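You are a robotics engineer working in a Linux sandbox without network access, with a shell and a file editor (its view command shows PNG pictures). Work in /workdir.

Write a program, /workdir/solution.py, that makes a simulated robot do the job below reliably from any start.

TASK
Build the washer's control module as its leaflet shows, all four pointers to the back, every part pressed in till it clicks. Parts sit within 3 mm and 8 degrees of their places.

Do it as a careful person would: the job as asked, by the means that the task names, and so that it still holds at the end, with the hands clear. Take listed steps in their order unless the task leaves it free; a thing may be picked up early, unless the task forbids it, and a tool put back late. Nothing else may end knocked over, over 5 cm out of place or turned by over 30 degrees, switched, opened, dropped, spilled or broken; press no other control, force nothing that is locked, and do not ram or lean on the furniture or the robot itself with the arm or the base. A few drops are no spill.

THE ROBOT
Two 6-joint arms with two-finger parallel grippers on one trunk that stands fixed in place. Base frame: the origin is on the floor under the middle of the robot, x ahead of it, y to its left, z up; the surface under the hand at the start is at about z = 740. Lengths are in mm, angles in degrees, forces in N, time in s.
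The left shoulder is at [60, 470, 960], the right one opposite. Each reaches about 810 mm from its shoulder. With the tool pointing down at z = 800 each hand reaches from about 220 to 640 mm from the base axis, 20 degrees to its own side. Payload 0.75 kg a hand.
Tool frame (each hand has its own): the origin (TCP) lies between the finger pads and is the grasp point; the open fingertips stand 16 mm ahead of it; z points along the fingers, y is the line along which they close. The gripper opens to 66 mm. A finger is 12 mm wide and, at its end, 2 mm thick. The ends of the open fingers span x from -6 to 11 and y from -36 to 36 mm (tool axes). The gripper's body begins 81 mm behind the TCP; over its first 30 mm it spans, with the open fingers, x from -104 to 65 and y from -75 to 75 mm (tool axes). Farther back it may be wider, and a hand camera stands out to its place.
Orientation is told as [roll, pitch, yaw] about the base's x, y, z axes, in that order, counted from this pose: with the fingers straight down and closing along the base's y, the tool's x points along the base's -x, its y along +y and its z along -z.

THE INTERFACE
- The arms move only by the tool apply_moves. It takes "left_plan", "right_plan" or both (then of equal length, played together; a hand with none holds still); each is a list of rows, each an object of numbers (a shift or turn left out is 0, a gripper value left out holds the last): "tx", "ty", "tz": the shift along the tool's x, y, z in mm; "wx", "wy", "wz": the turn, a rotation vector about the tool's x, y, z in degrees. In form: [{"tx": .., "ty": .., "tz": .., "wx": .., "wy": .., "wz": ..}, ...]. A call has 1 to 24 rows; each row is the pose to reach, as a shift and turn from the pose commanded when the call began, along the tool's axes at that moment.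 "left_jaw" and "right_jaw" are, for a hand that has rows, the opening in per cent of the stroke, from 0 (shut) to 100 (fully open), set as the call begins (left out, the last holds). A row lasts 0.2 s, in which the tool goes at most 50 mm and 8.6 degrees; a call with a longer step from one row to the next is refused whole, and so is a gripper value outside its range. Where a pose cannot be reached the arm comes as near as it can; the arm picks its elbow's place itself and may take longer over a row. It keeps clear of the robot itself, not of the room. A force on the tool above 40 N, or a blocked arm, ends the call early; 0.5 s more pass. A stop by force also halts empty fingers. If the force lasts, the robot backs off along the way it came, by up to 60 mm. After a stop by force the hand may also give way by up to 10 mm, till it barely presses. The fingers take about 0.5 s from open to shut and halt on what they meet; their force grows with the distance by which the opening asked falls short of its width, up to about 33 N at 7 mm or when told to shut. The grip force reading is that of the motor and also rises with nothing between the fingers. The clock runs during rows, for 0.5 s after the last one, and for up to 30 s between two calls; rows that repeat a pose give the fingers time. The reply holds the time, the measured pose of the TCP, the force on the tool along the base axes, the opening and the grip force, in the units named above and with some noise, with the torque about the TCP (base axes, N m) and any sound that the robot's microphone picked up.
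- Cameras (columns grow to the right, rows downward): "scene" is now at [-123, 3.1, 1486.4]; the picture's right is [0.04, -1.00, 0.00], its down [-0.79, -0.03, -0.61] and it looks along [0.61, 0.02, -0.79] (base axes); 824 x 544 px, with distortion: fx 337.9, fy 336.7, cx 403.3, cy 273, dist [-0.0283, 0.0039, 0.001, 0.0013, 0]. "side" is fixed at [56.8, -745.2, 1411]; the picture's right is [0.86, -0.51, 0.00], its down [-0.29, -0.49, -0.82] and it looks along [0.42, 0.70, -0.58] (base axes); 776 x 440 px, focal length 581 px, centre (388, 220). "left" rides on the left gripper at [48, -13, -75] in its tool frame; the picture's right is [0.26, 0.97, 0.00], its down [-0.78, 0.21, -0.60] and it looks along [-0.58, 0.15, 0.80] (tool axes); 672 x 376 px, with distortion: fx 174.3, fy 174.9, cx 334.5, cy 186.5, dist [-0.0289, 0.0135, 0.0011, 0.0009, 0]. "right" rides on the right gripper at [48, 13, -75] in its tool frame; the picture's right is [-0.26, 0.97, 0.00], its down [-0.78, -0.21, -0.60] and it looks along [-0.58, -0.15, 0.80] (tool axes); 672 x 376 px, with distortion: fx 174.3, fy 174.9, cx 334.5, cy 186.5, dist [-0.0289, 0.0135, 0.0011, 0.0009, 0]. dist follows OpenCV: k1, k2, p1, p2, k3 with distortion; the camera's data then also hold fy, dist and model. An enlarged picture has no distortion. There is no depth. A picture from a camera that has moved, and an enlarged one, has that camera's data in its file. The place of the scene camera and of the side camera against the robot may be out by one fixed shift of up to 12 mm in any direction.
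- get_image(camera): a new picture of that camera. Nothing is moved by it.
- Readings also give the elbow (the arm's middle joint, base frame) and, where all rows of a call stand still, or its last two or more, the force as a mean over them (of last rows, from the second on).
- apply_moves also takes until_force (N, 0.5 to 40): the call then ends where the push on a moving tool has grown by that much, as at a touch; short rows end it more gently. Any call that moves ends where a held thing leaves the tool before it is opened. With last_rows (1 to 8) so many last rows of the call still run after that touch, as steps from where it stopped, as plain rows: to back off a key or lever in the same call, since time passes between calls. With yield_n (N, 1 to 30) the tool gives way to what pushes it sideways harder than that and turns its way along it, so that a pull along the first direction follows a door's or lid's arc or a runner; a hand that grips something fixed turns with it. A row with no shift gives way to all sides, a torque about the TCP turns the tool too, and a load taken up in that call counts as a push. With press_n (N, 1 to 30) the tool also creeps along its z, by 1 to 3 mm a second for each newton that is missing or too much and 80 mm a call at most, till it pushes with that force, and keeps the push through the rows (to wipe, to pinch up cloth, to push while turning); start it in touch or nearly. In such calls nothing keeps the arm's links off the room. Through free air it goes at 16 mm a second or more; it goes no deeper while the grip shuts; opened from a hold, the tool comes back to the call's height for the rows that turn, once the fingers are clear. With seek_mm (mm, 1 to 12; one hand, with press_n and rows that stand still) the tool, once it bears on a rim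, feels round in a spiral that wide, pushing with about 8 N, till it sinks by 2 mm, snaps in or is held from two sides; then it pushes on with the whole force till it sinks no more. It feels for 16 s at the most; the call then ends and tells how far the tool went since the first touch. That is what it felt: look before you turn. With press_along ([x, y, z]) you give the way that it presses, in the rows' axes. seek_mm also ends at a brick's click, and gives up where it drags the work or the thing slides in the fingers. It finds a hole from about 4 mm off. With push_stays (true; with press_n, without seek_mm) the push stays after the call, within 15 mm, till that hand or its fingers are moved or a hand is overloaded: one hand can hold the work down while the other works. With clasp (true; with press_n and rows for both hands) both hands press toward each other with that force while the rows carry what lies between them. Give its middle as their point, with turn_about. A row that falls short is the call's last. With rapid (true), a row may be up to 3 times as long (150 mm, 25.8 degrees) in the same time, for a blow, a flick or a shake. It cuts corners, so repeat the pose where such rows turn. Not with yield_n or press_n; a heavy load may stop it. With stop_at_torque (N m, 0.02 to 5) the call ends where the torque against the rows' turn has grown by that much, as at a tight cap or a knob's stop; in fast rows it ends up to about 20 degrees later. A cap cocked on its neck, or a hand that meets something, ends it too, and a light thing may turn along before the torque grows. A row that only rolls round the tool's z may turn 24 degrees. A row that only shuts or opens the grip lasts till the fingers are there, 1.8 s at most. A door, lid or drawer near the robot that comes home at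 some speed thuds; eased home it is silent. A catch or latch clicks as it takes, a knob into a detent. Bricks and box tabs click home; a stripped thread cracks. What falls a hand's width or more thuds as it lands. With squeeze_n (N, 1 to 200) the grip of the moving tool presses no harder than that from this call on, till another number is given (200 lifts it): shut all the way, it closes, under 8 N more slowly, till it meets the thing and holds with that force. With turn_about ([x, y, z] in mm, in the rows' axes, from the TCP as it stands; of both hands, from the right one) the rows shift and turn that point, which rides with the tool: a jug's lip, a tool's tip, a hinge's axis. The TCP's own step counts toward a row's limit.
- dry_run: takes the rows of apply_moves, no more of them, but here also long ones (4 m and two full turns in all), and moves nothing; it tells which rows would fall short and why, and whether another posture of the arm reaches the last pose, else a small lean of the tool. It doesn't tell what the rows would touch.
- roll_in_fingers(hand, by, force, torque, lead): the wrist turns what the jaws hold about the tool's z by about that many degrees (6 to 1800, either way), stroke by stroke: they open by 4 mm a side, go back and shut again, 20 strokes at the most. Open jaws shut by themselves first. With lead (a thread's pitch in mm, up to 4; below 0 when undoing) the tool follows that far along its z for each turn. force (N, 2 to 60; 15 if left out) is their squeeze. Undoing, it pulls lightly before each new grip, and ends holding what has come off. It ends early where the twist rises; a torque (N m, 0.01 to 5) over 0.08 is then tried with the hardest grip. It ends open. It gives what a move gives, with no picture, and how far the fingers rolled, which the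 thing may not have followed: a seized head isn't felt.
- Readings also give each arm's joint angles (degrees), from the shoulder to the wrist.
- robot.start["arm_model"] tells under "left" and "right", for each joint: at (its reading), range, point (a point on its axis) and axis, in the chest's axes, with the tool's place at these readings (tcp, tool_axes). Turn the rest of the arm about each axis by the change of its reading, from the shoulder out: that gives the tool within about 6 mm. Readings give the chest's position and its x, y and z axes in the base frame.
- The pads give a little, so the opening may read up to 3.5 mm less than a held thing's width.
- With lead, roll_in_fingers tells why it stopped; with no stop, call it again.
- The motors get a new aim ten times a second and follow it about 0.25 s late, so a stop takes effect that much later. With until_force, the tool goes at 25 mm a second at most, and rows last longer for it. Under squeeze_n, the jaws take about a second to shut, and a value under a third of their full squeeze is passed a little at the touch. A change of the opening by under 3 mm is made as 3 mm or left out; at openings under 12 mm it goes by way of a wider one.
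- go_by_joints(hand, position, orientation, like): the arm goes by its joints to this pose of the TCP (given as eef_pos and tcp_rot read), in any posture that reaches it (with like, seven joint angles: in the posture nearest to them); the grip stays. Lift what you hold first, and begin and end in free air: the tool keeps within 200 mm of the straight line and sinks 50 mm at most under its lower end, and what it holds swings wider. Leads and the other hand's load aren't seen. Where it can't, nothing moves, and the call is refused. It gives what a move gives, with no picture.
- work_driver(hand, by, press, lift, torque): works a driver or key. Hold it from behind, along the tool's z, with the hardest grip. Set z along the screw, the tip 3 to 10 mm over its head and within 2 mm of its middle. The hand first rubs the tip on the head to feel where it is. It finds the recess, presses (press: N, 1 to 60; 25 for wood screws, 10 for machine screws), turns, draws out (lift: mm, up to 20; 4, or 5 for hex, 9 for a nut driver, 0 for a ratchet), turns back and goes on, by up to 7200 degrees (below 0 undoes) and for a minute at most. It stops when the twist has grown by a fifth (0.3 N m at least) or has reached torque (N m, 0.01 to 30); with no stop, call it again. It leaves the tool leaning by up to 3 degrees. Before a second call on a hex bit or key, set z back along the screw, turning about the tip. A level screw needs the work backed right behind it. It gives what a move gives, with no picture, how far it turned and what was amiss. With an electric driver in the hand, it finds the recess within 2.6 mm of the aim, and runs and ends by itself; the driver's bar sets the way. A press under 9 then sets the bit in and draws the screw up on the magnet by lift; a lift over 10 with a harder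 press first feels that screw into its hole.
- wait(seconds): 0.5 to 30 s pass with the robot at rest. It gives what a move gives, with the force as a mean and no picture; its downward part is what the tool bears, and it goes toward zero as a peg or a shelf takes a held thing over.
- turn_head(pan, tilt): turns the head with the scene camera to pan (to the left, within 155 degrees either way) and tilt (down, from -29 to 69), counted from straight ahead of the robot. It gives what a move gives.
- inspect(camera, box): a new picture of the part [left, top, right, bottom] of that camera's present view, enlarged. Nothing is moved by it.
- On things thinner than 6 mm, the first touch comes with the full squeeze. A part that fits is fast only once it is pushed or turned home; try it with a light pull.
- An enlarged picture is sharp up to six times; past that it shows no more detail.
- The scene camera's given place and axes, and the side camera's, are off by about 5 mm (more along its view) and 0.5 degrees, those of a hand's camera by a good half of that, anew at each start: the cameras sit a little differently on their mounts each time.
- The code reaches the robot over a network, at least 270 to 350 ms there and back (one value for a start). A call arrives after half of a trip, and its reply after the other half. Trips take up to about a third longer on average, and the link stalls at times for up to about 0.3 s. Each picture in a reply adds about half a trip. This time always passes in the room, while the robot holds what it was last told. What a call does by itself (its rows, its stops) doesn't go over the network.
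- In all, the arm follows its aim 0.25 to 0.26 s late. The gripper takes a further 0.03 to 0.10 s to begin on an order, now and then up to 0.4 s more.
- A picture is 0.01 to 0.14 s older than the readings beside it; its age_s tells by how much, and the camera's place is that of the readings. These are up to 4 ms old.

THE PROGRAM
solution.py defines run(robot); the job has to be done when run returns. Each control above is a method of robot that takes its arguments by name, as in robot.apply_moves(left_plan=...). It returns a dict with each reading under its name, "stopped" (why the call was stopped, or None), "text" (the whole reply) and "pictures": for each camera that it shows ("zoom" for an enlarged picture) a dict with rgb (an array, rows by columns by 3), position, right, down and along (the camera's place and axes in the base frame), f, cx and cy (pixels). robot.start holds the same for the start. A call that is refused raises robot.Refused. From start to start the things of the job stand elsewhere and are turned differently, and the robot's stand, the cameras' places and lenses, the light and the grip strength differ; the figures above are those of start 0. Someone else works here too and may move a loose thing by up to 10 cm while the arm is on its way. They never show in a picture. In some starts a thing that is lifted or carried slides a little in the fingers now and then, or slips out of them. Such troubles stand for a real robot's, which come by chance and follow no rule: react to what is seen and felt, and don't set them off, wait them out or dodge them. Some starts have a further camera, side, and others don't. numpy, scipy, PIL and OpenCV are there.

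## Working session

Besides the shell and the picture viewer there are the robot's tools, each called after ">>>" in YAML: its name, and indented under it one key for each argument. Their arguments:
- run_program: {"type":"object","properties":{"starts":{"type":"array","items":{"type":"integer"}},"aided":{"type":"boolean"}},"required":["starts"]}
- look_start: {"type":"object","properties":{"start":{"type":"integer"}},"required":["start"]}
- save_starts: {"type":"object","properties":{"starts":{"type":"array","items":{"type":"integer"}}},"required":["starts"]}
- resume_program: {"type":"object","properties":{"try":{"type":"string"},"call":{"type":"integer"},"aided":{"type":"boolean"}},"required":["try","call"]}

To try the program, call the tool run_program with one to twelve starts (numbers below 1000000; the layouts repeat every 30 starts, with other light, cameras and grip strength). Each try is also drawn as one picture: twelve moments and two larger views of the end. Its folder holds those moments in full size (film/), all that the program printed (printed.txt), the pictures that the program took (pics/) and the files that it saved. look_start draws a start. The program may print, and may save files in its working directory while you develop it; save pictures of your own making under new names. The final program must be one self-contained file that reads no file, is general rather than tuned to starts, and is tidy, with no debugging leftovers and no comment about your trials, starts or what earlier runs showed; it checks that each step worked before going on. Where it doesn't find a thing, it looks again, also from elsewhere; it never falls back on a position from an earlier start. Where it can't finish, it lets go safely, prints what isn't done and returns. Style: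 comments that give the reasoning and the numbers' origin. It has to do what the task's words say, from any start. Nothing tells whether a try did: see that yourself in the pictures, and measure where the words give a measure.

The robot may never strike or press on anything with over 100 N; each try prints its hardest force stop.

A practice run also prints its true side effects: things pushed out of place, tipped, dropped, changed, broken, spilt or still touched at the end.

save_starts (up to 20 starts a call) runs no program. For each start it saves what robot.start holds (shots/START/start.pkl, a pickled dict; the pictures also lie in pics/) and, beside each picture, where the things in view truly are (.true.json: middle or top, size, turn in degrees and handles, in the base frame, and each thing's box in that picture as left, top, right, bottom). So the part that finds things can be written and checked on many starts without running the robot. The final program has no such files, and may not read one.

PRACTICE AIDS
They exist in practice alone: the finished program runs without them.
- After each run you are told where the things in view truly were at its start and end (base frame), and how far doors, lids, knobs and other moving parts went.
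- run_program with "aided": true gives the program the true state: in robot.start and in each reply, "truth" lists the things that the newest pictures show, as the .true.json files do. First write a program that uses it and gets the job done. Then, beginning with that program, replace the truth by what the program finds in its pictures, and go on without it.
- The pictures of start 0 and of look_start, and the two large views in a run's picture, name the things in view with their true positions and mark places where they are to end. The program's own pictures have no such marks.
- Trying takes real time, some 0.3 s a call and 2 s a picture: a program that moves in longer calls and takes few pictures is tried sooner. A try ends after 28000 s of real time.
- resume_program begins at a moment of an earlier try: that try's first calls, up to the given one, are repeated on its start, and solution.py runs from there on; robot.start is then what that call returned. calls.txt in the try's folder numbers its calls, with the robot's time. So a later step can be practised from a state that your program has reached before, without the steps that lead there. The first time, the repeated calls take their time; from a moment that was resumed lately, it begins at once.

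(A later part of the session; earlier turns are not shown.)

>>> run_program:
  starts: [32,34,39,42,44,45,46,47,48,49,62,64]
  aided: true

```text
start 32: the program ran to its end; ended at 2055 s after 951 calls; force stops 0; side effects: none; picture: runs/032_start32/film.png
truly, at the start (base frame, mm): nylon clip middle [321.0, -22.0, 758.0], turned 52.0 degrees; nylon clip middle [358.0, -49.0, 758.0], turned 144.0 degrees; main circuit board middle [556.0, 300.0, 773.0], turned -90.0 degrees; knob circuit board middle [556.0, -160.0, 772.0], turned -90.0 degrees; black relay middle [365.0, 266.0, 759.0], turned -163.0 degrees; blue relay middle [325.0, 352.0, 759.0], turned 13.0 degrees; blue relay middle [339.0, 27.0, 759.0], turned -41.0 degrees; black relay middle [373.0, 217.0, 759.0], turned 123.0 degrees; jumper plug middle [410.0, 26.0, 757.0], turned 57.0 degrees; plug-in fuse middle [486.0, 191.0, 756.0], turned -159.0 degrees; cycle dial middle [482.0, -240.0, 760.0], turned 37.0 degrees; option knob middle [324.0, -187.0, 760.0], turned -10.0 degrees; option knob middle [500.0, -86.0, 760.0], turned 51.0 degrees; option knob middle [476.0, -145.0, 760.0], turned -14.0 degrees; display module middle [436.0, 391.0, 761.0], turned -108.0 degrees; green key middle [419.0, 153.0, 757.0], turned 36.0 degrees
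truly, at the end (base frame, mm): nylon clip middle [439.0, 27.0, 772.0], turned -89.0 degrees; nylon clip middle [435.0, 150.0, 772.0], turned 92.0 degrees; main circuit board middle [474.0, 90.0, 777.0], turned -88.0 degrees; knob circuit board middle [400.0, 87.0, 776.0], turned -88.0 degrees; black relay middle [481.0, 32.0, 784.0], turned 91.0 degrees; blue relay middle [479.0, 120.0, 784.0], turned 92.0 degrees; blue relay middle [481.0, 60.0, 784.0], turned 91.0 degrees; black relay middle [477.0, 148.0, 784.0], turned 91.0 degrees; jumper plug middle [457.0, 167.0, 781.0], turned 92.0 degrees; plug-in fuse middle [490.0, 12.0, 781.0], turned 91.0 degrees; cycle dial middle [477.0, -64.0, 760.0], turned 0.0 degrees; option knob middle [413.0, 72.0, 783.0], turned -90.0 degrees; option knob middle [415.0, 16.0, 783.0], turned -89.0 degrees; option knob middle [414.0, 44.0, 783.0], turned -87.0 degrees; display module middle [401.0, 103.0, 781.0], turned 92.0 degrees; green key middle [386.0, 71.0, 779.0], turned 92.0 degrees
calls 951 troubles 0 cpu 172 undone ['dial']

start 34: the program ran to its end; ended at 2052 s after 980 calls; force stops 0; side effects: module knob is still touched; picture: runs/032_start34/film.png
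truly, at the start (base frame, mm): nylon clip middle [381.0, -311.0, 758.0], turned 158.0 degrees; nylon clip middle [330.0, -231.0, 758.0], turned -167.0 degrees; main circuit board middle [556.0, 200.0, 773.0], turned -90.0 degrees; knob circuit board middle [556.0, -260.0, 772.0], turned -90.0 degrees; black relay middle [376.0, 70.0, 759.0], turned -95.0 degrees; blue relay middle [505.0, 300.0, 759.0], turned 104.0 degrees; blue relay middle [421.0, 57.0, 759.0], turned 1.0 degrees; black relay middle [355.0, 151.0, 759.0], turned -97.0 degrees; jumper plug middle [309.0, 142.0, 757.0], turned 23.0 degrees; plug-in fuse middle [447.0, 354.0, 745.0], turned 66.0 degrees; cycle dial middle [406.0, -136.0, 760.0], turned 118.0 degrees; option knob middle [450.0, -242.0, 760.0], turned 104.0 degrees; option knob middle [321.0, -372.0, 760.0], turned -72.0 degrees; option knob middle [428.0, -360.0, 760.0], turned -74.0 degrees; display module middle [312.0, 34.0, 761.0], turned -17.0 degrees; green key middle [384.0, -206.0, 757.0], turned -48.0 degrees
truly, at the end (base frame, mm): nylon clip middle [424.0, 65.0, 773.0], turned -91.0 degrees; nylon clip middle [426.0, -59.0, 773.0], turned -91.0 degrees; main circuit board middle [462.0, 3.0, 777.0], turned -89.0 degrees; knob circuit board middle [388.0, 2.0, 776.0], turned -89.0 degrees; black relay middle [467.0, 61.0, 784.0], turned 90.0 degrees; blue relay middle [468.0, -27.0, 784.0], turned 91.0 degrees; blue relay middle [467.0, 33.0, 784.0], turned 90.0 degrees; black relay middle [469.0, -55.0, 784.0], turned 90.0 degrees; jumper plug middle [447.0, 81.0, 781.0], turned 92.0 degrees; plug-in fuse middle [477.0, -74.0, 782.0], turned -89.0 degrees; cycle dial middle [478.0, -300.0, 760.0], turned 90.0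 degrees; option knob middle [402.0, -14.0, 806.0], turned -89.0 degrees; option knob middle [321.0, -372.0, 760.0], turned -72.0 degrees; option knob middle [402.0, -41.0, 783.0], turned -90.0 degrees; display module middle [390.0, 18.0, 780.0], turned -89.0 degrees; green key middle [374.0, -14.0, 778.0], turned 91.0 degrees
calls 980 troubles 2 cpu 170 undone ['knob', 'knob', 'dial']

start 39: the program ran to its end; ended at 1949 s after 894 calls; force stops 0; side effects: module display is still touched; picture: runs/032_start39/film.png
truly, at the start (base frame, mm): nylon clip middle [307.0, -197.0, 758.0], turned -178.0 degrees; nylon clip middle [348.0, -165.0, 758.0], turned -24.0 degrees; main circuit board middle [556.0, 250.0, 773.0], turned -90.0 degrees; knob circuit board middle [556.0, -210.0, 772.0], turned -90.0 degrees; black relay middle [383.0, 302.0, 759.0], turned 62.0 degrees; blue relay middle [352.0, 264.0, 759.0], turned 75.0 degrees; blue relay middle [338.0, 297.0, 759.0], turned 107.0 degrees; black relay middle [408.0, 91.0, 759.0], turned -81.0 degrees; jumper plug middle [359.0, 207.0, 757.0], turned -13.0 degrees; plug-in fuse middle [321.0, -48.0, 756.0], turned 27.0 degrees; cycle dial middle [451.0, -133.0, 760.0], turned 5.0 degrees; option knob middle [405.0, 39.0, 760.0], turned -70.0 degrees; option knob middle [415.0, -78.0, 760.0], turned -60.0 degrees; option knob middle [450.0, -289.0, 760.0], turned -107.0 degrees; display module middle [423.0, 305.0, 761.0], turned 95.0 degrees; green key middle [340.0, -291.0, 757.0], turned -13.0 degrees
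truly, at the end (base frame, mm): nylon clip middle [429.0, -59.0, 773.0], turned -91.0 degrees; nylon clip middle [427.0, 65.0, 773.0], turned -91.0 degrees; main circuit board middle [465.0, 4.0, 777.0], turned -89.0 degrees; knob circuit board middle [391.0, 2.0, 776.0], turned -89.0 degrees; black relay middle [472.0, -54.0, 783.0], turned 91.0 degrees; blue relay middle [471.0, -26.0, 784.0], turned 90.0 degrees; blue relay middle [469.0, 34.0, 784.0], turned 91.0 degrees; black relay middle [470.0, 62.0, 784.0], turned 90.0 degrees; jumper plug middle [449.0, 82.0, 780.0], turned 91.0 degrees; plug-in fuse middle [480.0, -73.0, 782.0], turned 91.0 degrees; cycle dial middle [451.0, -133.0, 760.0], turned 5.0 degrees; option knob middle [478.0, -203.0, 760.0], turned -89.0 degrees; option knob middle [479.0, -250.0, 760.0], turned -89.0 degrees; option knob middle [450.0, -289.0, 760.0], turned -107.0 degrees; display module middle [393.0, 20.0, 799.0], turned -89.0 degrees; green key middle [376.0, -14.0, 779.0], turned 91.0 degrees
calls 894 troubles 1 cpu 149 undone ['display', 'knob', 'knob', 'knob', 'dial']

start 42: the program ran to its end; ended at 2028 s after 987 calls; force stops 0; side effects: module knob is still touched; picture: runs/032_start42/film.png
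truly, at the start (base frame, mm): nylon clip middle [375.0, -94.0, 758.0], turned -110.0 degrees; nylon clip middle [438.0, -186.0, 758.0], turned -63.0 degrees; main circuit board middle [606.0, 300.0, 773.0], turned -90.0 degrees; knob circuit board middle [606.0, -160.0, 772.0], turned -90.0 degrees; black relay middle [386.0, 382.0, 759.0], turned -120.0 degrees; blue relay middle [474.0, 254.0, 759.0], turned 4.0 degrees; blue relay middle [442.0, 193.0, 759.0], turned 2.0 degrees; black relay middle [452.0, 357.0, 759.0], turned 116.0 degrees; jumper plug middle [381.0, 346.0, 757.0], turned 18.0 degrees; plug-in fuse middle [372.0, 161.0, 756.0], turned 165.0 degrees; cycle dial middle [379.0, -241.0, 760.0], turned -34.0 degrees; option knob middle [413.0, -43.0, 760.0], turned -154.0 degrees; option knob middle [359.0, -187.0, 760.0], turned -178.0 degrees; option knob middle [551.0, -244.0, 760.0], turned 29.0 degrees; display module middle [686.0, 206.0, 750.0], turned 93.0 degrees; green key middle [655.0, -208.0, 757.0], turned 48.0 degrees
truly, at the end (base frame, mm): nylon clip middle [425.0, 170.0, 772.0], turned 90.0 degrees; nylon clip middle [425.0, 46.0, 772.0], turned -92.0 degrees; main circuit board middle [462.0, 108.0, 777.0], turned -90.0 degrees; knob circuit board middle [388.0, 108.0, 776.0], turned -90.0 degrees; black relay middle [468.0, 50.0, 784.0], turned 89.0 degrees; blue relay middle [467.0, 78.0, 784.0], turned 90.0 degrees; blue relay middle [468.0, 137.0, 784.0], turned 90.0 degrees; black relay middle [468.0, 166.0, 783.0], turned 90.0 degrees; jumper plug middle [448.0, 186.0, 780.0], turned 90.0 degrees; plug-in fuse middle [476.0, 30.0, 781.0], turned -90.0 degrees; cycle dial middle [379.0, -241.0, 760.0], turned -34.0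 degrees; option knob middle [401.0, 64.0, 783.0], turned -89.0 degrees; option knob middle [401.0, 91.0, 784.0], turned -90.0 degrees; option knob middle [551.0, -244.0, 760.0], turned 29.0 degrees; display module middle [390.0, 124.0, 781.0], turned -89.0 degrees; green key middle [374.0, 92.0, 779.0], turned 91.0 degrees
calls 987 troubles 1 cpu 158 undone ['knob', 'knob', 'dial']

start 44: the program ran to its end; ended at 2052 s after 981 calls; force stops 0; side effects: none; picture: runs/032_start44/film.png
truly, at the start (base frame, mm): nylon clip middle [349.0, 19.0, 758.0], turned 29.0 degrees; nylon clip middle [318.0, -35.0, 758.0], turned -122.0 degrees; main circuit board middle [556.0, 300.0, 773.0], turned -90.0 degrees; knob circuit board middle [556.0, -160.0, 772.0], turned -90.0 degrees; black relay middle [633.0, 117.0, 753.0], turned -135.0 degrees; blue relay middle [333.0, 208.0, 759.0], turned -96.0 degrees; blue relay middle [344.0, 282.0, 759.0], turned -89.0 degrees; black relay middle [645.0, 295.0, 748.0], turned -45.0 degrees; jumper plug middle [641.0, 383.0, 747.0], turned -20.0 degrees; plug-in fuse middle [487.0, 418.0, 756.0], turned -74.0 degrees; cycle dial middle [321.0, -83.0, 760.0], turned -80.0 degrees; option knob middle [427.0, -259.0, 760.0], turned 50.0 degrees; option knob middle [616.0, -95.0, 760.0], turned -85.0 degrees; option knob middle [369.0, -93.0, 760.0], turned -169.0 degrees; display module middle [354.0, 391.0, 761.0], turned -174.0 degrees; green key middle [442.0, 235.0, 757.0], turned -32.0 degrees
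truly, at the end (base frame, mm): nylon clip middle [451.0, 166.0, 772.0], turned 91.0 degrees; nylon clip middle [451.0, 42.0, 772.0], turned -90.0 degrees; main circuit board middle [488.0, 104.0, 777.0], turned -90.0 degrees; knob circuit board middle [414.0, 104.0, 776.0], turned -90.0 degrees; black relay middle [493.0, 46.0, 784.0], turned 89.0 degrees; blue relay middle [493.0, 134.0, 784.0], turned 91.0 degrees; blue relay middle [493.0, 74.0, 784.0], turned 89.0 degrees; black relay middle [494.0, 162.0, 784.0], turned 90.0 degrees; jumper plug middle [474.0, 182.0, 781.0], turned 92.0 degrees; plug-in fuse middle [502.0, 26.0, 781.0], turned 90.0 degrees; cycle dial middle [321.0, -83.0, 760.0], turned -80.0 degrees; option knob middle [427.0, 88.0, 783.0], turned -91.0 degrees; option knob middle [426.0, 32.0, 783.0], turned -90.0 degrees; option knob middle [426.0, 60.0, 783.0], turned -90.0 degrees; display module middle [416.0, 120.0, 780.0], turned 90.0 degrees; green key middle [400.0, 89.0, 778.0], turned 90.0 degrees
calls 981 troubles 0 cpu 186 undone ['dial']

start 45: the program ran to its end; ended at 1883 s after 891 calls; force stops 0; side effects: none; picture: runs/032_start45/film.png
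truly, at the start (base frame, mm): nylon clip middle [396.0, 31.0, 758.0], turned -172.0 degrees; nylon clip middle [314.0, -175.0, 758.0], turned -154.0 degrees; main circuit board middle [556.0, 300.0, 773.0], turned -90.0 degrees; knob circuit board middle [556.0, -160.0, 772.0], turned -90.0 degrees; black relay middle [501.0, -55.0, 759.0], turned -10.0 degrees; blue relay middle [614.0, 290.0, 759.0], turned -29.0 degrees; blue relay middle [317.0, 33.0, 759.0], turned 124.0 degrees; black relay middle [378.0, 126.0, 759.0], turned -160.0 degrees; jumper plug middle [337.0, 215.0, 757.0], turned 104.0 degrees; plug-in fuse middle [358.0, 185.0, 756.0], turned 9.0 degrees; cycle dial middle [461.0, -250.0, 760.0], turned -90.0 degrees; option knob middle [403.0, -46.0, 760.0], turned 76.0 degrees; option knob middle [614.0, -166.0, 760.0], turned -151.0 degrees; option knob middle [424.0, -99.0, 760.0], turned -107.0 degrees; display module middle [493.0, 312.0, 761.0], turned -172.0 degrees; green key middle [367.0, 249.0, 757.0], turned -169.0 degrees
truly, at the end (base frame, mm): nylon clip middle [454.0, 172.0, 772.0], turned 90.0 degrees; nylon clip middle [453.0, 48.0, 773.0], turned -92.0 degrees; main circuit board middle [491.0, 110.0, 777.0], turned -90.0 degrees; knob circuit board middle [417.0, 110.0, 776.0], turned -90.0 degrees; black relay middle [496.0, 52.0, 783.0], turned 89.0 degrees; blue relay middle [497.0, 140.0, 783.0], turned 90.0 degrees; blue relay middle [496.0, 80.0, 784.0], turned 89.0 degrees; black relay middle [497.0, 168.0, 783.0], turned 89.0 degrees; jumper plug middle [477.0, 188.0, 781.0], turned 89.0 degrees; plug-in fuse middle [504.0, 32.0, 782.0], turned 89.0 degrees; cycle dial middle [461.0, -250.0, 760.0], turned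 -90.0 degrees; option knob middle [403.0, -46.0, 760.0], turned 76.0 degrees; option knob middle [614.0, -166.0, 760.0], turned -151.0 degrees; option knob middle [429.0, 66.0, 783.0], turned -88.0 degrees; display module middle [418.0, 126.0, 781.0], turned 90.0 degrees; green key middle [403.0, 95.0, 779.0], turned 91.0 degrees
calls 891 troubles 1 cpu 153 undone ['knob', 'knob', 'dial']

start 46: the program ran to its end; ended at 1823 s after 906 calls; force stops 0; side effects: none; picture: runs/032_start46/film.png
truly, at the start (base frame, mm): nylon clip middle [384.0, -150.0, 758.0], turned 83.0 degrees; nylon clip middle [372.0, -348.0, 758.0], turned 56.0 degrees; main circuit board middle [556.0, 200.0, 773.0], turned -90.0 degrees; knob circuit board middle [556.0, -260.0, 772.0], turned -90.0 degrees; black relay middle [491.0, 228.0, 759.0], turned -25.0 degrees; blue relay middle [439.0, 285.0, 759.0], turned 161.0 degrees; blue relay middle [360.0, 89.0, 759.0], turned -168.0 degrees; black relay middle [504.0, 270.0, 759.0], turned -69.0 degrees; jumper plug middle [317.0, -31.0, 757.0], turned -169.0 degrees; plug-in fuse middle [613.0, 59.0, 756.0], turned 152.0 degrees; cycle dial middle [311.0, -277.0, 760.0], turned -116.0 degrees; option knob middle [410.0, 49.0, 760.0], turned -10.0 degrees; option knob middle [363.0, -62.0, 760.0], turned -90.0 degrees; option knob middle [339.0, -153.0, 760.0], turned -7.0 degrees; display module middle [345.0, 217.0, 761.0], turned -40.0 degrees; green key middle [313.0, 39.0, 757.0], turned 135.0 degrees
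truly, at the end (base frame, mm): nylon clip middle [422.0, -66.0, 772.0], turned -91.0 degrees; nylon clip middle [420.0, 58.0, 772.0], turned -91.0 degrees; main circuit board middle [458.0, -3.0, 777.0], turned -89.0 degrees; knob circuit board middle [384.0, -4.0, 776.0], turned -89.0 degrees; black relay middle [465.0, -61.0, 784.0], turned 91.0 degrees; blue relay middle [464.0, -33.0, 784.0], turned 91.0 degrees; blue relay middle [464.0, 27.0, 784.0], turned 92.0 degrees; black relay middle [463.0, 55.0, 784.0], turned 91.0 degrees; jumper plug middle [442.0, 75.0, 781.0], turned 90.0 degrees; plug-in fuse middle [639.0, 65.0, 745.0], turned 64.0 degrees; cycle dial middle [385.0, 52.0, 783.0], turned -90.0 degrees; option knob middle [398.0, -48.0, 783.0], turned -89.0 degrees; option knob middle [398.0, -76.0, 783.0], turned -89.0 degrees; option knob middle [397.0, -20.0, 783.0], turned -90.0 degrees; display module middle [386.0, 12.0, 780.0], turned -90.0 degrees; green key middle [370.0, -21.0, 778.0], turned 89.0 degrees
calls 906 troubles 0 cpu 158 undone ['fuse']

start 47: the program ran to its end; ended at 2032 s after 951 calls; force stops 0; side effects: module display is still touched; picture: runs/032_start47/film.png
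truly, at the start (base frame, mm): nylon clip middle [389.0, -142.0, 758.0], turned 79.0 degrees; nylon clip middle [313.0, -228.0, 758.0], turned -156.0 degrees; main circuit board middle [556.0, 300.0, 773.0], turned -90.0 degrees; knob circuit board middle [556.0, -160.0, 772.0], turned -90.0 degrees; black relay middle [355.0, 238.0, 759.0], turned -76.0 degrees; blue relay middle [395.0, 239.0, 759.0], turned 92.0 degrees; blue relay middle [341.0, 282.0, 759.0], turned -142.0 degrees; black relay middle [427.0, 135.0, 759.0], turned -105.0 degrees; jumper plug middle [417.0, 97.0, 757.0], turned 27.0 degrees; plug-in fuse middle [323.0, 13.0, 756.0], turned 104.0 degrees; cycle dial middle [311.0, -123.0, 760.0], turned -179.0 degrees; option knob middle [331.0, -44.0, 760.0], turned 155.0 degrees; option knob middle [468.0, -72.0, 760.0], turned 47.0 degrees; option knob middle [364.0, 95.0, 760.0], turned -145.0 degrees; display module middle [356.0, 403.0, 761.0], turned 90.0 degrees; green key middle [356.0, 151.0, 757.0], turned 18.0 degrees
truly, at the end (base frame, mm): nylon clip middle [455.0, 44.0, 772.0], turned 88.0 degrees; nylon clip middle [454.0, 168.0, 772.0], turned 91.0 degrees; main circuit board middle [491.0, 106.0, 777.0], turned -90.0 degrees; knob circuit board middle [417.0, 106.0, 776.0], turned -90.0 degrees; black relay middle [497.0, 48.0, 784.0], turned 89.0 degrees; blue relay middle [497.0, 77.0, 784.0], turned 90.0 degrees; blue relay middle [497.0, 136.0, 783.0], turned 90.0 degrees; black relay middle [497.0, 164.0, 783.0], turned 89.0 degrees; jumper plug middle [477.0, 184.0, 781.0], turned 91.0 degrees; plug-in fuse middle [506.0, 28.0, 782.0], turned 89.0 degrees; cycle dial middle [311.0, -123.0, 760.0], turned -179.0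 degrees; option knob middle [330.0, -44.0, 760.0], turned 155.0 degrees; option knob middle [468.0, -72.0, 760.0], turned 47.0 degrees; option knob middle [476.0, -155.0, 760.0], turned 45.0 degrees; display module middle [419.0, 122.0, 783.0], turned 90.0 degrees; green key middle [404.0, 90.0, 778.0], turned 91.0 degrees
calls 951 troubles 4 cpu 167 undone ['display', 'knob', 'knob', 'knob', 'dial']

start 48: the program ran to its end; ended at 2037 s after 956 calls; force stops 0; side effects: module knob is still touched; picture: runs/032_start48/film.png
truly, at the start (base frame, mm): nylon clip middle [612.0, -219.0, 758.0], turned -124.0 degrees; nylon clip middle [345.0, -127.0, 758.0], turned 31.0 degrees; main circuit board middle [556.0, 300.0, 773.0], turned -90.0 degrees; knob circuit board middle [556.0, -160.0, 772.0], turned -90.0 degrees; black relay middle [667.0, 341.0, 748.0], turned -170.0 degrees; blue relay middle [349.0, 138.0, 759.0], turned -63.0 degrees; blue relay middle [637.0, 113.0, 750.0], turned -5.0 degrees; black relay middle [472.0, 241.0, 759.0], turned -88.0 degrees; jumper plug middle [481.0, 194.0, 757.0], turned -88.0 degrees; plug-in fuse middle [619.0, 318.0, 756.0], turned -25.0 degrees; cycle dial middle [349.0, -38.0, 760.0], turned -15.0 degrees; option knob middle [413.0, 17.0, 760.0], turned -130.0 degrees; option knob middle [328.0, 22.0, 760.0], turned -125.0 degrees; option knob middle [324.0, -255.0, 760.0], turned -136.0 degrees; display module middle [652.0, 257.0, 750.0], turned 67.0 degrees; green key middle [401.0, 72.0, 757.0], turned 20.0 degrees
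truly, at the end (base frame, mm): nylon clip middle [427.0, 45.0, 772.0], turned -90.0 degrees; nylon clip middle [424.0, 169.0, 772.0], turned 92.0 degrees; main circuit board middle [463.0, 108.0, 777.0], turned -89.0 degrees; knob circuit board middle [389.0, 106.0, 776.0], turned -89.0 degrees; black relay middle [470.0, 50.0, 784.0], turned -90.0 degrees; blue relay middle [467.0, 138.0, 784.0], turned 91.0 degrees; blue relay middle [469.0, 78.0, 783.0], turned -87.0 degrees; black relay middle [467.0, 166.0, 783.0], turned 91.0 degrees; jumper plug middle [447.0, 186.0, 781.0], turned 91.0 degrees; plug-in fuse middle [478.0, 30.0, 781.0], turned 90.0 degrees; cycle dial middle [349.0, -38.0, 760.0], turned -15.0 degrees; option knob middle [478.0, -154.0, 760.0], turned -92.0 degrees; option knob middle [403.0, 63.0, 783.0], turned -88.0 degrees; option knob middle [324.0, -255.0, 760.0], turned -136.0 degrees; display module middle [390.0, 122.0, 781.0], turned -88.0 degrees; green key middle [375.0, 90.0, 779.0], turned 92.0 degrees
calls 956 troubles 1 cpu 167 undone ['knob', 'knob', 'dial']

start 49: the program ran to its end; ended at 1981 s after 960 calls; force stops 0; side effects: module knob is still touched; picture: runs/032_start49/film.png
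truly, at the start (base frame, mm): nylon clip middle [498.0, -173.0, 758.0], turned 114.0 degrees; nylon clip middle [314.0, -105.0, 758.0], turned 165.0 degrees; main circuit board middle [556.0, 300.0, 773.0], turned -90.0 degrees; knob circuit board middle [556.0, -160.0, 772.0], turned -90.0 degrees; black relay middle [648.0, 102.0, 754.0], turned 106.0 degrees; blue relay middle [645.0, 364.0, 750.0], turned 151.0 degrees; blue relay middle [427.0, 372.0, 759.0], turned -38.0 degrees; black relay middle [347.0, 172.0, 759.0], turned -108.0 degrees; jumper plug middle [332.0, 208.0, 757.0], turned -36.0 degrees; plug-in fuse middle [392.0, 166.0, 756.0], turned -145.0 degrees; cycle dial middle [359.0, -168.0, 760.0], turned -97.0 degrees; option knob middle [417.0, 62.0, 760.0], turned 28.0 degrees; option knob middle [449.0, -248.0, 760.0], turned 79.0 degrees; option knob middle [396.0, -59.0, 760.0], turned -96.0 degrees; display module middle [335.0, 275.0, 761.0], turned -159.0 degrees; green key middle [353.0, -16.0, 757.0], turned -37.0 degrees
truly, at the end (base frame, mm): nylon clip middle [436.0, 48.0, 772.0], turned -91.0 degrees; nylon clip middle [435.0, 172.0, 772.0], turned 91.0 degrees; main circuit board middle [473.0, 110.0, 777.0], turned -90.0 degrees; knob circuit board middle [399.0, 110.0, 776.0], turned -90.0 degrees; black relay middle [478.0, 52.0, 784.0], turned 91.0 degrees; blue relay middle [478.0, 80.0, 784.0], turned -89.0 degrees; blue relay middle [478.0, 140.0, 783.0], turned 90.0 degrees; black relay middle [478.0, 168.0, 783.0], turned 91.0 degrees; jumper plug middle [458.0, 188.0, 780.0], turned 90.0 degrees; plug-in fuse middle [487.0, 32.0, 781.0], turned 90.0 degrees; cycle dial middle [359.0, -168.0, 760.0], turned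 -97.0 degrees; option knob middle [478.0, -109.0, 760.0], turned -45.0 degrees; option knob middle [449.0, -248.0, 760.0], turned 79.0 degrees; option knob middle [411.0, 66.0, 784.0], turned -89.0 degrees; display module middle [400.0, 126.0, 780.0], turned 90.0 degrees; green key middle [384.0, 94.0, 778.0], turned 89.0 degrees
calls 960 troubles 2 cpu 196 undone ['knob', 'knob', 'knob', 'dial']

start 62: the program ran to its end; ended at 2033 s after 929 calls; force stops 0; side effects: module display is still touched; picture: runs/032_start62/film.png
truly, at the start (base frame, mm): nylon clip middle [321.0, -22.0, 758.0], turned 52.0 degrees; nylon clip middle [358.0, -49.0, 758.0], turned 144.0 degrees; main circuit board middle [556.0, 300.0, 773.0], turned -90.0 degrees; knob circuit board middle [556.0, -160.0, 772.0], turned -90.0 degrees; black relay middle [365.0, 266.0, 759.0], turned -163.0 degrees; blue relay middle [325.0, 352.0, 759.0], turned 13.0 degrees; blue relay middle [339.0, 27.0, 759.0], turned -41.0 degrees; black relay middle [373.0, 217.0, 759.0], turned 123.0 degrees; jumper plug middle [410.0, 26.0, 757.0], turned 57.0 degrees; plug-in fuse middle [486.0, 191.0, 756.0], turned -159.0 degrees; cycle dial middle [482.0, -240.0, 760.0], turned 37.0 degrees; option knob middle [324.0, -187.0, 760.0], turned -10.0 degrees; option knob middle [500.0, -86.0, 760.0], turned 51.0 degrees; option knob middle [476.0, -145.0, 760.0], turned -14.0 degrees; display module middle [436.0, 391.0, 761.0], turned -108.0 degrees; green key middle [419.0, 153.0, 757.0], turned 36.0 degrees
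truly, at the end (base frame, mm): nylon clip middle [439.0, 33.0, 772.0], turned -90.0 degrees; nylon clip middle [437.0, 157.0, 772.0], turned 92.0 degrees; main circuit board middle [475.0, 95.0, 777.0], turned -89.0 degrees; knob circuit board middle [401.0, 94.0, 776.0], turned -89.0 degrees; black relay middle [482.0, 38.0, 784.0], turned 90.0 degrees; blue relay middle [480.0, 125.0, 784.0], turned 91.0 degrees; blue relay middle [481.0, 65.0, 785.0], turned 91.0 degrees; black relay middle [480.0, 154.0, 783.0], turned 90.0 degrees; jumper plug middle [459.0, 173.0, 781.0], turned 91.0 degrees; plug-in fuse middle [490.0, 18.0, 782.0], turned 89.0 degrees; cycle dial middle [482.0, -240.0, 760.0], turned 37.0 degrees; option knob middle [324.0, -187.0, 760.0], turned -11.0 degrees; option knob middle [500.0, -86.0, 760.0], turned 51.0 degrees; option knob middle [476.0, -145.0, 760.0], turned -14.0 degrees; display module middle [402.0, 110.0, 783.0], turned -90.0 degrees; green key middle [387.0, 78.0, 779.0], turned 92.0 degrees
calls 929 troubles 7 cpu 158 undone ['display', 'knob', 'knob', 'knob', 'dial']

start 64: the program ran to its end; ended at 2030 s after 987 calls; force stops 0; side effects: none; picture: runs/032_start64/film.png
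truly, at the start (base frame, mm): nylon clip middle [381.0, -311.0, 758.0], turned 158.0 degrees; nylon clip middle [330.0, -231.0, 758.0], turned -167.0 degrees; main circuit board middle [556.0, 200.0, 773.0], turned -90.0 degrees; knob circuit board middle [556.0, -260.0, 772.0], turned -90.0 degrees; black relay middle [376.0, 70.0, 759.0], turned -95.0 degrees; blue relay middle [505.0, 300.0, 759.0], turned 104.0 degrees; blue relay middle [421.0, 57.0, 759.0], turned 1.0 degrees; black relay middle [355.0, 151.0, 759.0], turned -97.0 degrees; jumper plug middle [309.0, 142.0, 757.0], turned 23.0 degrees; plug-in fuse middle [447.0, 354.0, 745.0], turned 66.0 degrees; cycle dial middle [406.0, -136.0, 760.0], turned 118.0 degrees; option knob middle [450.0, -242.0, 760.0], turned 104.0 degrees; option knob middle [321.0, -372.0, 760.0], turned -72.0 degrees; option knob middle [428.0, -360.0, 760.0], turned -74.0 degrees; display module middle [312.0, 34.0, 761.0], turned -17.0 degrees; green key middle [384.0, -206.0, 757.0], turned -48.0 degrees
truly, at the end (base frame, mm): nylon clip middle [409.0, 73.0, 772.0], turned -93.0 degrees; nylon clip middle [407.0, -51.0, 772.0], turned -93.0 degrees; main circuit board middle [445.0, 10.0, 777.0], turned -91.0 degrees; knob circuit board middle [371.0, 12.0, 776.0], turned -91.0 degrees; black relay middle [451.0, 68.0, 784.0], turned 89.0 degrees; blue relay middle [450.0, -20.0, 784.0], turned 89.0 degrees; blue relay middle [451.0, 40.0, 784.0], turned 88.0 degrees; black relay middle [449.0, -48.0, 784.0], turned 89.0 degrees; jumper plug middle [432.0, 88.0, 781.0], turned 90.0 degrees; plug-in fuse middle [457.0, -68.0, 781.0], turned -91.0 degrees; cycle dial middle [478.0, -300.0, 760.0], turned 90.0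 degrees; option knob middle [450.0, -242.0, 760.0], turned 104.0 degrees; option knob middle [321.0, -372.0, 760.0], turned -72.0 degrees; option knob middle [428.0, -360.0, 760.0], turned -74.0 degrees; display module middle [373.0, 28.0, 780.0], turned -91.0 degrees; green key middle [356.0, -4.0, 779.0], turned 89.0 degrees
calls 987 troubles 9 cpu 178 undone ['knob', 'knob', 'knob', 'dial']
```

```bash
cd /workdir; for s in 32 34 39 42 44 45 46 47 48 49 62 64; do echo "$s: $(tail -1 runs/032_start$s/log.txt | cut -c1-70) | $(grep PLACE runs/032_start$s/log.txt | tail -1 | cut -c1-50)"; done; for s in 32 34 39 42 44 45 46 47 48 49; do grep -H "TROUBLE\|NO WAY\|FAILED\|FETCH" runs/032_start$s/log.txt | cut -c15-150 | sed 's/log.txt://' | head -14; done
```

```text
32: RuntimeError: out of real time | PLACE[924 1995s cpu 167 real 4211] dial (2.0, 56.0
34: RuntimeError: out of real time | PLACE[966 2022s cpu 168 real 4258] knob (13.0, -16
39: RuntimeError: out of real time | PLACE[876 1907s cpu 147 real 4244] display (2.0, 1
42: RuntimeError: out of real time | PLACE[963 1977s cpu 155 real 4209] knob (13.0, -16
44: RuntimeError: out of real time | PLACE[979 2041s cpu 185 real 4290] dial (2.0, 56.0
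45: RuntimeError: out of real time | PLACE[880 1857s cpu 152 real 4269] knob (13.0, -16
46: SURVEY 906 missing {} | PLACE[860 1748s cpu 155 real 3676] dial (2.0, 56.0
47: RuntimeError: out of real time | PLACE[923 1973s cpu 165 real 4159] display (2.0, 1
48: RuntimeError: out of real time | PLACE[932 1989s cpu 165 real 4198] knob (13.0, -44
49: RuntimeError: out of real time | PLACE[933 1928s cpu 194 real 4191] knob (13.0, -44
62: RuntimeError: out of real time | PLACE[895 1962s cpu 156 real 4084] display (2.0, 1
64: RuntimeError: out of real time | PLACE[959 1976s cpu 176 real 4157] display (2.0, 1
34/TROUBLE the fingers missed the clip
34/TROUBLE the jumper is no longer in its seat
34/  FETCH fuse left 6.5 [-69.3  381.92  -5.91] lean 24 25.03231824126395
39/TROUBLE a fuse is not where it was
42/TROUBLE the fingers missed the yellow key
42/  FETCH green key right 4.8 [  87.93 -280.33    6.46] lean 24 18.023166854041776
44/  FETCH black relay left 7.5 [103.61  49.07  10.08] lean 32 28.171627663789458
44/  FETCH black relay left 8.5 [111.61  49.36   0.63] lean 32 31.684921078250312
44/  FETCH jumper left 5.6 [120.01 316.73  -3.39] lean 12 22.028968485534755
44/  FETCH jumper left 5.6 [120.18 316.54  -3.45] lean 12 22.201748180023788
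44/  FETCH fuse left 6.5 [-37.24 348.48   5.22] lean 8 26.0664071752297
45/TROUBLE the fingers missed the clip
46/  FETCH fuse left 7.5 [95.3  92.8   5.15] lean 36 26.15953714226887
46/TROUBLE the fingers missed the fuse
46/TROUBLE a blue key is not where it was
46/  FETCH fuse left inf [115.85  96.38  -5.93] lean 0 20.353247669836648
46/NO WAY fuse 1
46/  FETCH fuse left inf [115.81  96.37  -5.93] lean 0 20.341977341981305
46/NO WAY fuse 1
46/  FETCH fuse left inf [115.83  96.39  -5.93] lean 0 20.357814370422084
46/NO WAY fuse 1
46/  FETCH fuse left inf [115.82  96.38  -5.93] lean 0 20.34656264624656
46/NO WAY fuse 1
46/STEP FAILED [('fuse', 'main board', (14, -78, 10.5))]
47/TROUBLE the fingers missed the housing
47/TROUBLE a clip is not where it was
47/TROUBLE the right arm was stopped: stopped in row 16 (right hand): the held thing left the tool; the commanded pose is now th
47/TROUBLE the fingers missed the fuse
48/TROUBLE the fingers missed the jumper
48/  FETCH black relay left 7.5 [147.9  267.24  -2.9 ] lean 28 28.41457327174907
48/  FETCH black relay left 7.5 [147.54 266.6   -3.17] lean 28 28.7211723854047
48/  FETCH yellow key right 4.7 [   1.6  -380.23   -3.92] lean 16 18.358496322512654
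48/  FETCH display left 7.6 [135.58 185.66  -0.87] lean 24 29.19443349754261
49/TROUBLE the left arm was stopped: stopped in row 7 (left hand): the held thing left the tool; the commanded pose is now the m
49/  FETCH blue relay left 6.0 [127.12 290.43  -0.97] lean 28 22.697192805518036
49/  FETCH black relay left 7.7 [127.93  32.1   -0.93] lean 44 25.132001407404324
49/TROUBLE a black relay is not where it was
```

```bash
cd /workdir && ls && wc -l src/*.py && cat final.py
```

```text
__pycache__
all.txt
ba.py
ba2.py
cache
cal.py
cal2.py
cal3.py
core.py
dev.py
exp.py
exp2.py
exp3.py
exp3b.py
exp3c.py
exp4.py
exp_a.py
exp_b.py
final.py
fr.py
grip.py
jid.py
jid2.py
jid3.py
lst.py
meas.py
mk.sh
mont.py
nest.py
nest2.py
pics
runs
shots
solution.py
src
src_028
src_029
src_031
src_032
src_ctx10
src_ctx3
src_ctx5
src_ctx7a
start0
tmp
truth.py
v.py
x_setup.py
xdev.py
    12 src/a_doc.py
    84 src/a_geo.py
   108 src/b_shape.py
   248 src/c_models.py
   300 src/d_view.py
   324 src/e_arm.py
   189 src/f_bench.py
   535 src/g_parts.py
   281 src/h_plan.py
   525 src/i_hands.py
   391 src/j_job.py
  2997 total
"""final build: src without the DEV lines -> solution.py"""
import glob,sys,py_compile,re
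out=''.join(open(f).read() for f in sorted(glob.glob('src/[a-y]_*.py')))
out='\n'.join(l for l in out.split('\n') if not l.rstrip().endswith('# DEV'))
out=re.sub(r'\n{4,}','\n\n\n',out)
out=re.sub(r'([^\n#])\n+(# -{20})',lambda m:m.group(0) if m.string[m.string.rfind('\n',0,m.start()+1)+1]=='#' else m.group(1)+('\n\n' if 'import' in m.string[m.start()-40:m.start()] else '\n\n\n')+m.group(2),out)
dest=sys.argv[1] if len(sys.argv)>1 else 'solution.py'
open(dest,'w').write(out.rstrip()+'\n'); py_compile.compile(dest,doraise=True)
print(len(out.split('\n')),'lines; long:',[i+1 for i,l in enumerate(out.split('\n')) if len(l)>104])
```

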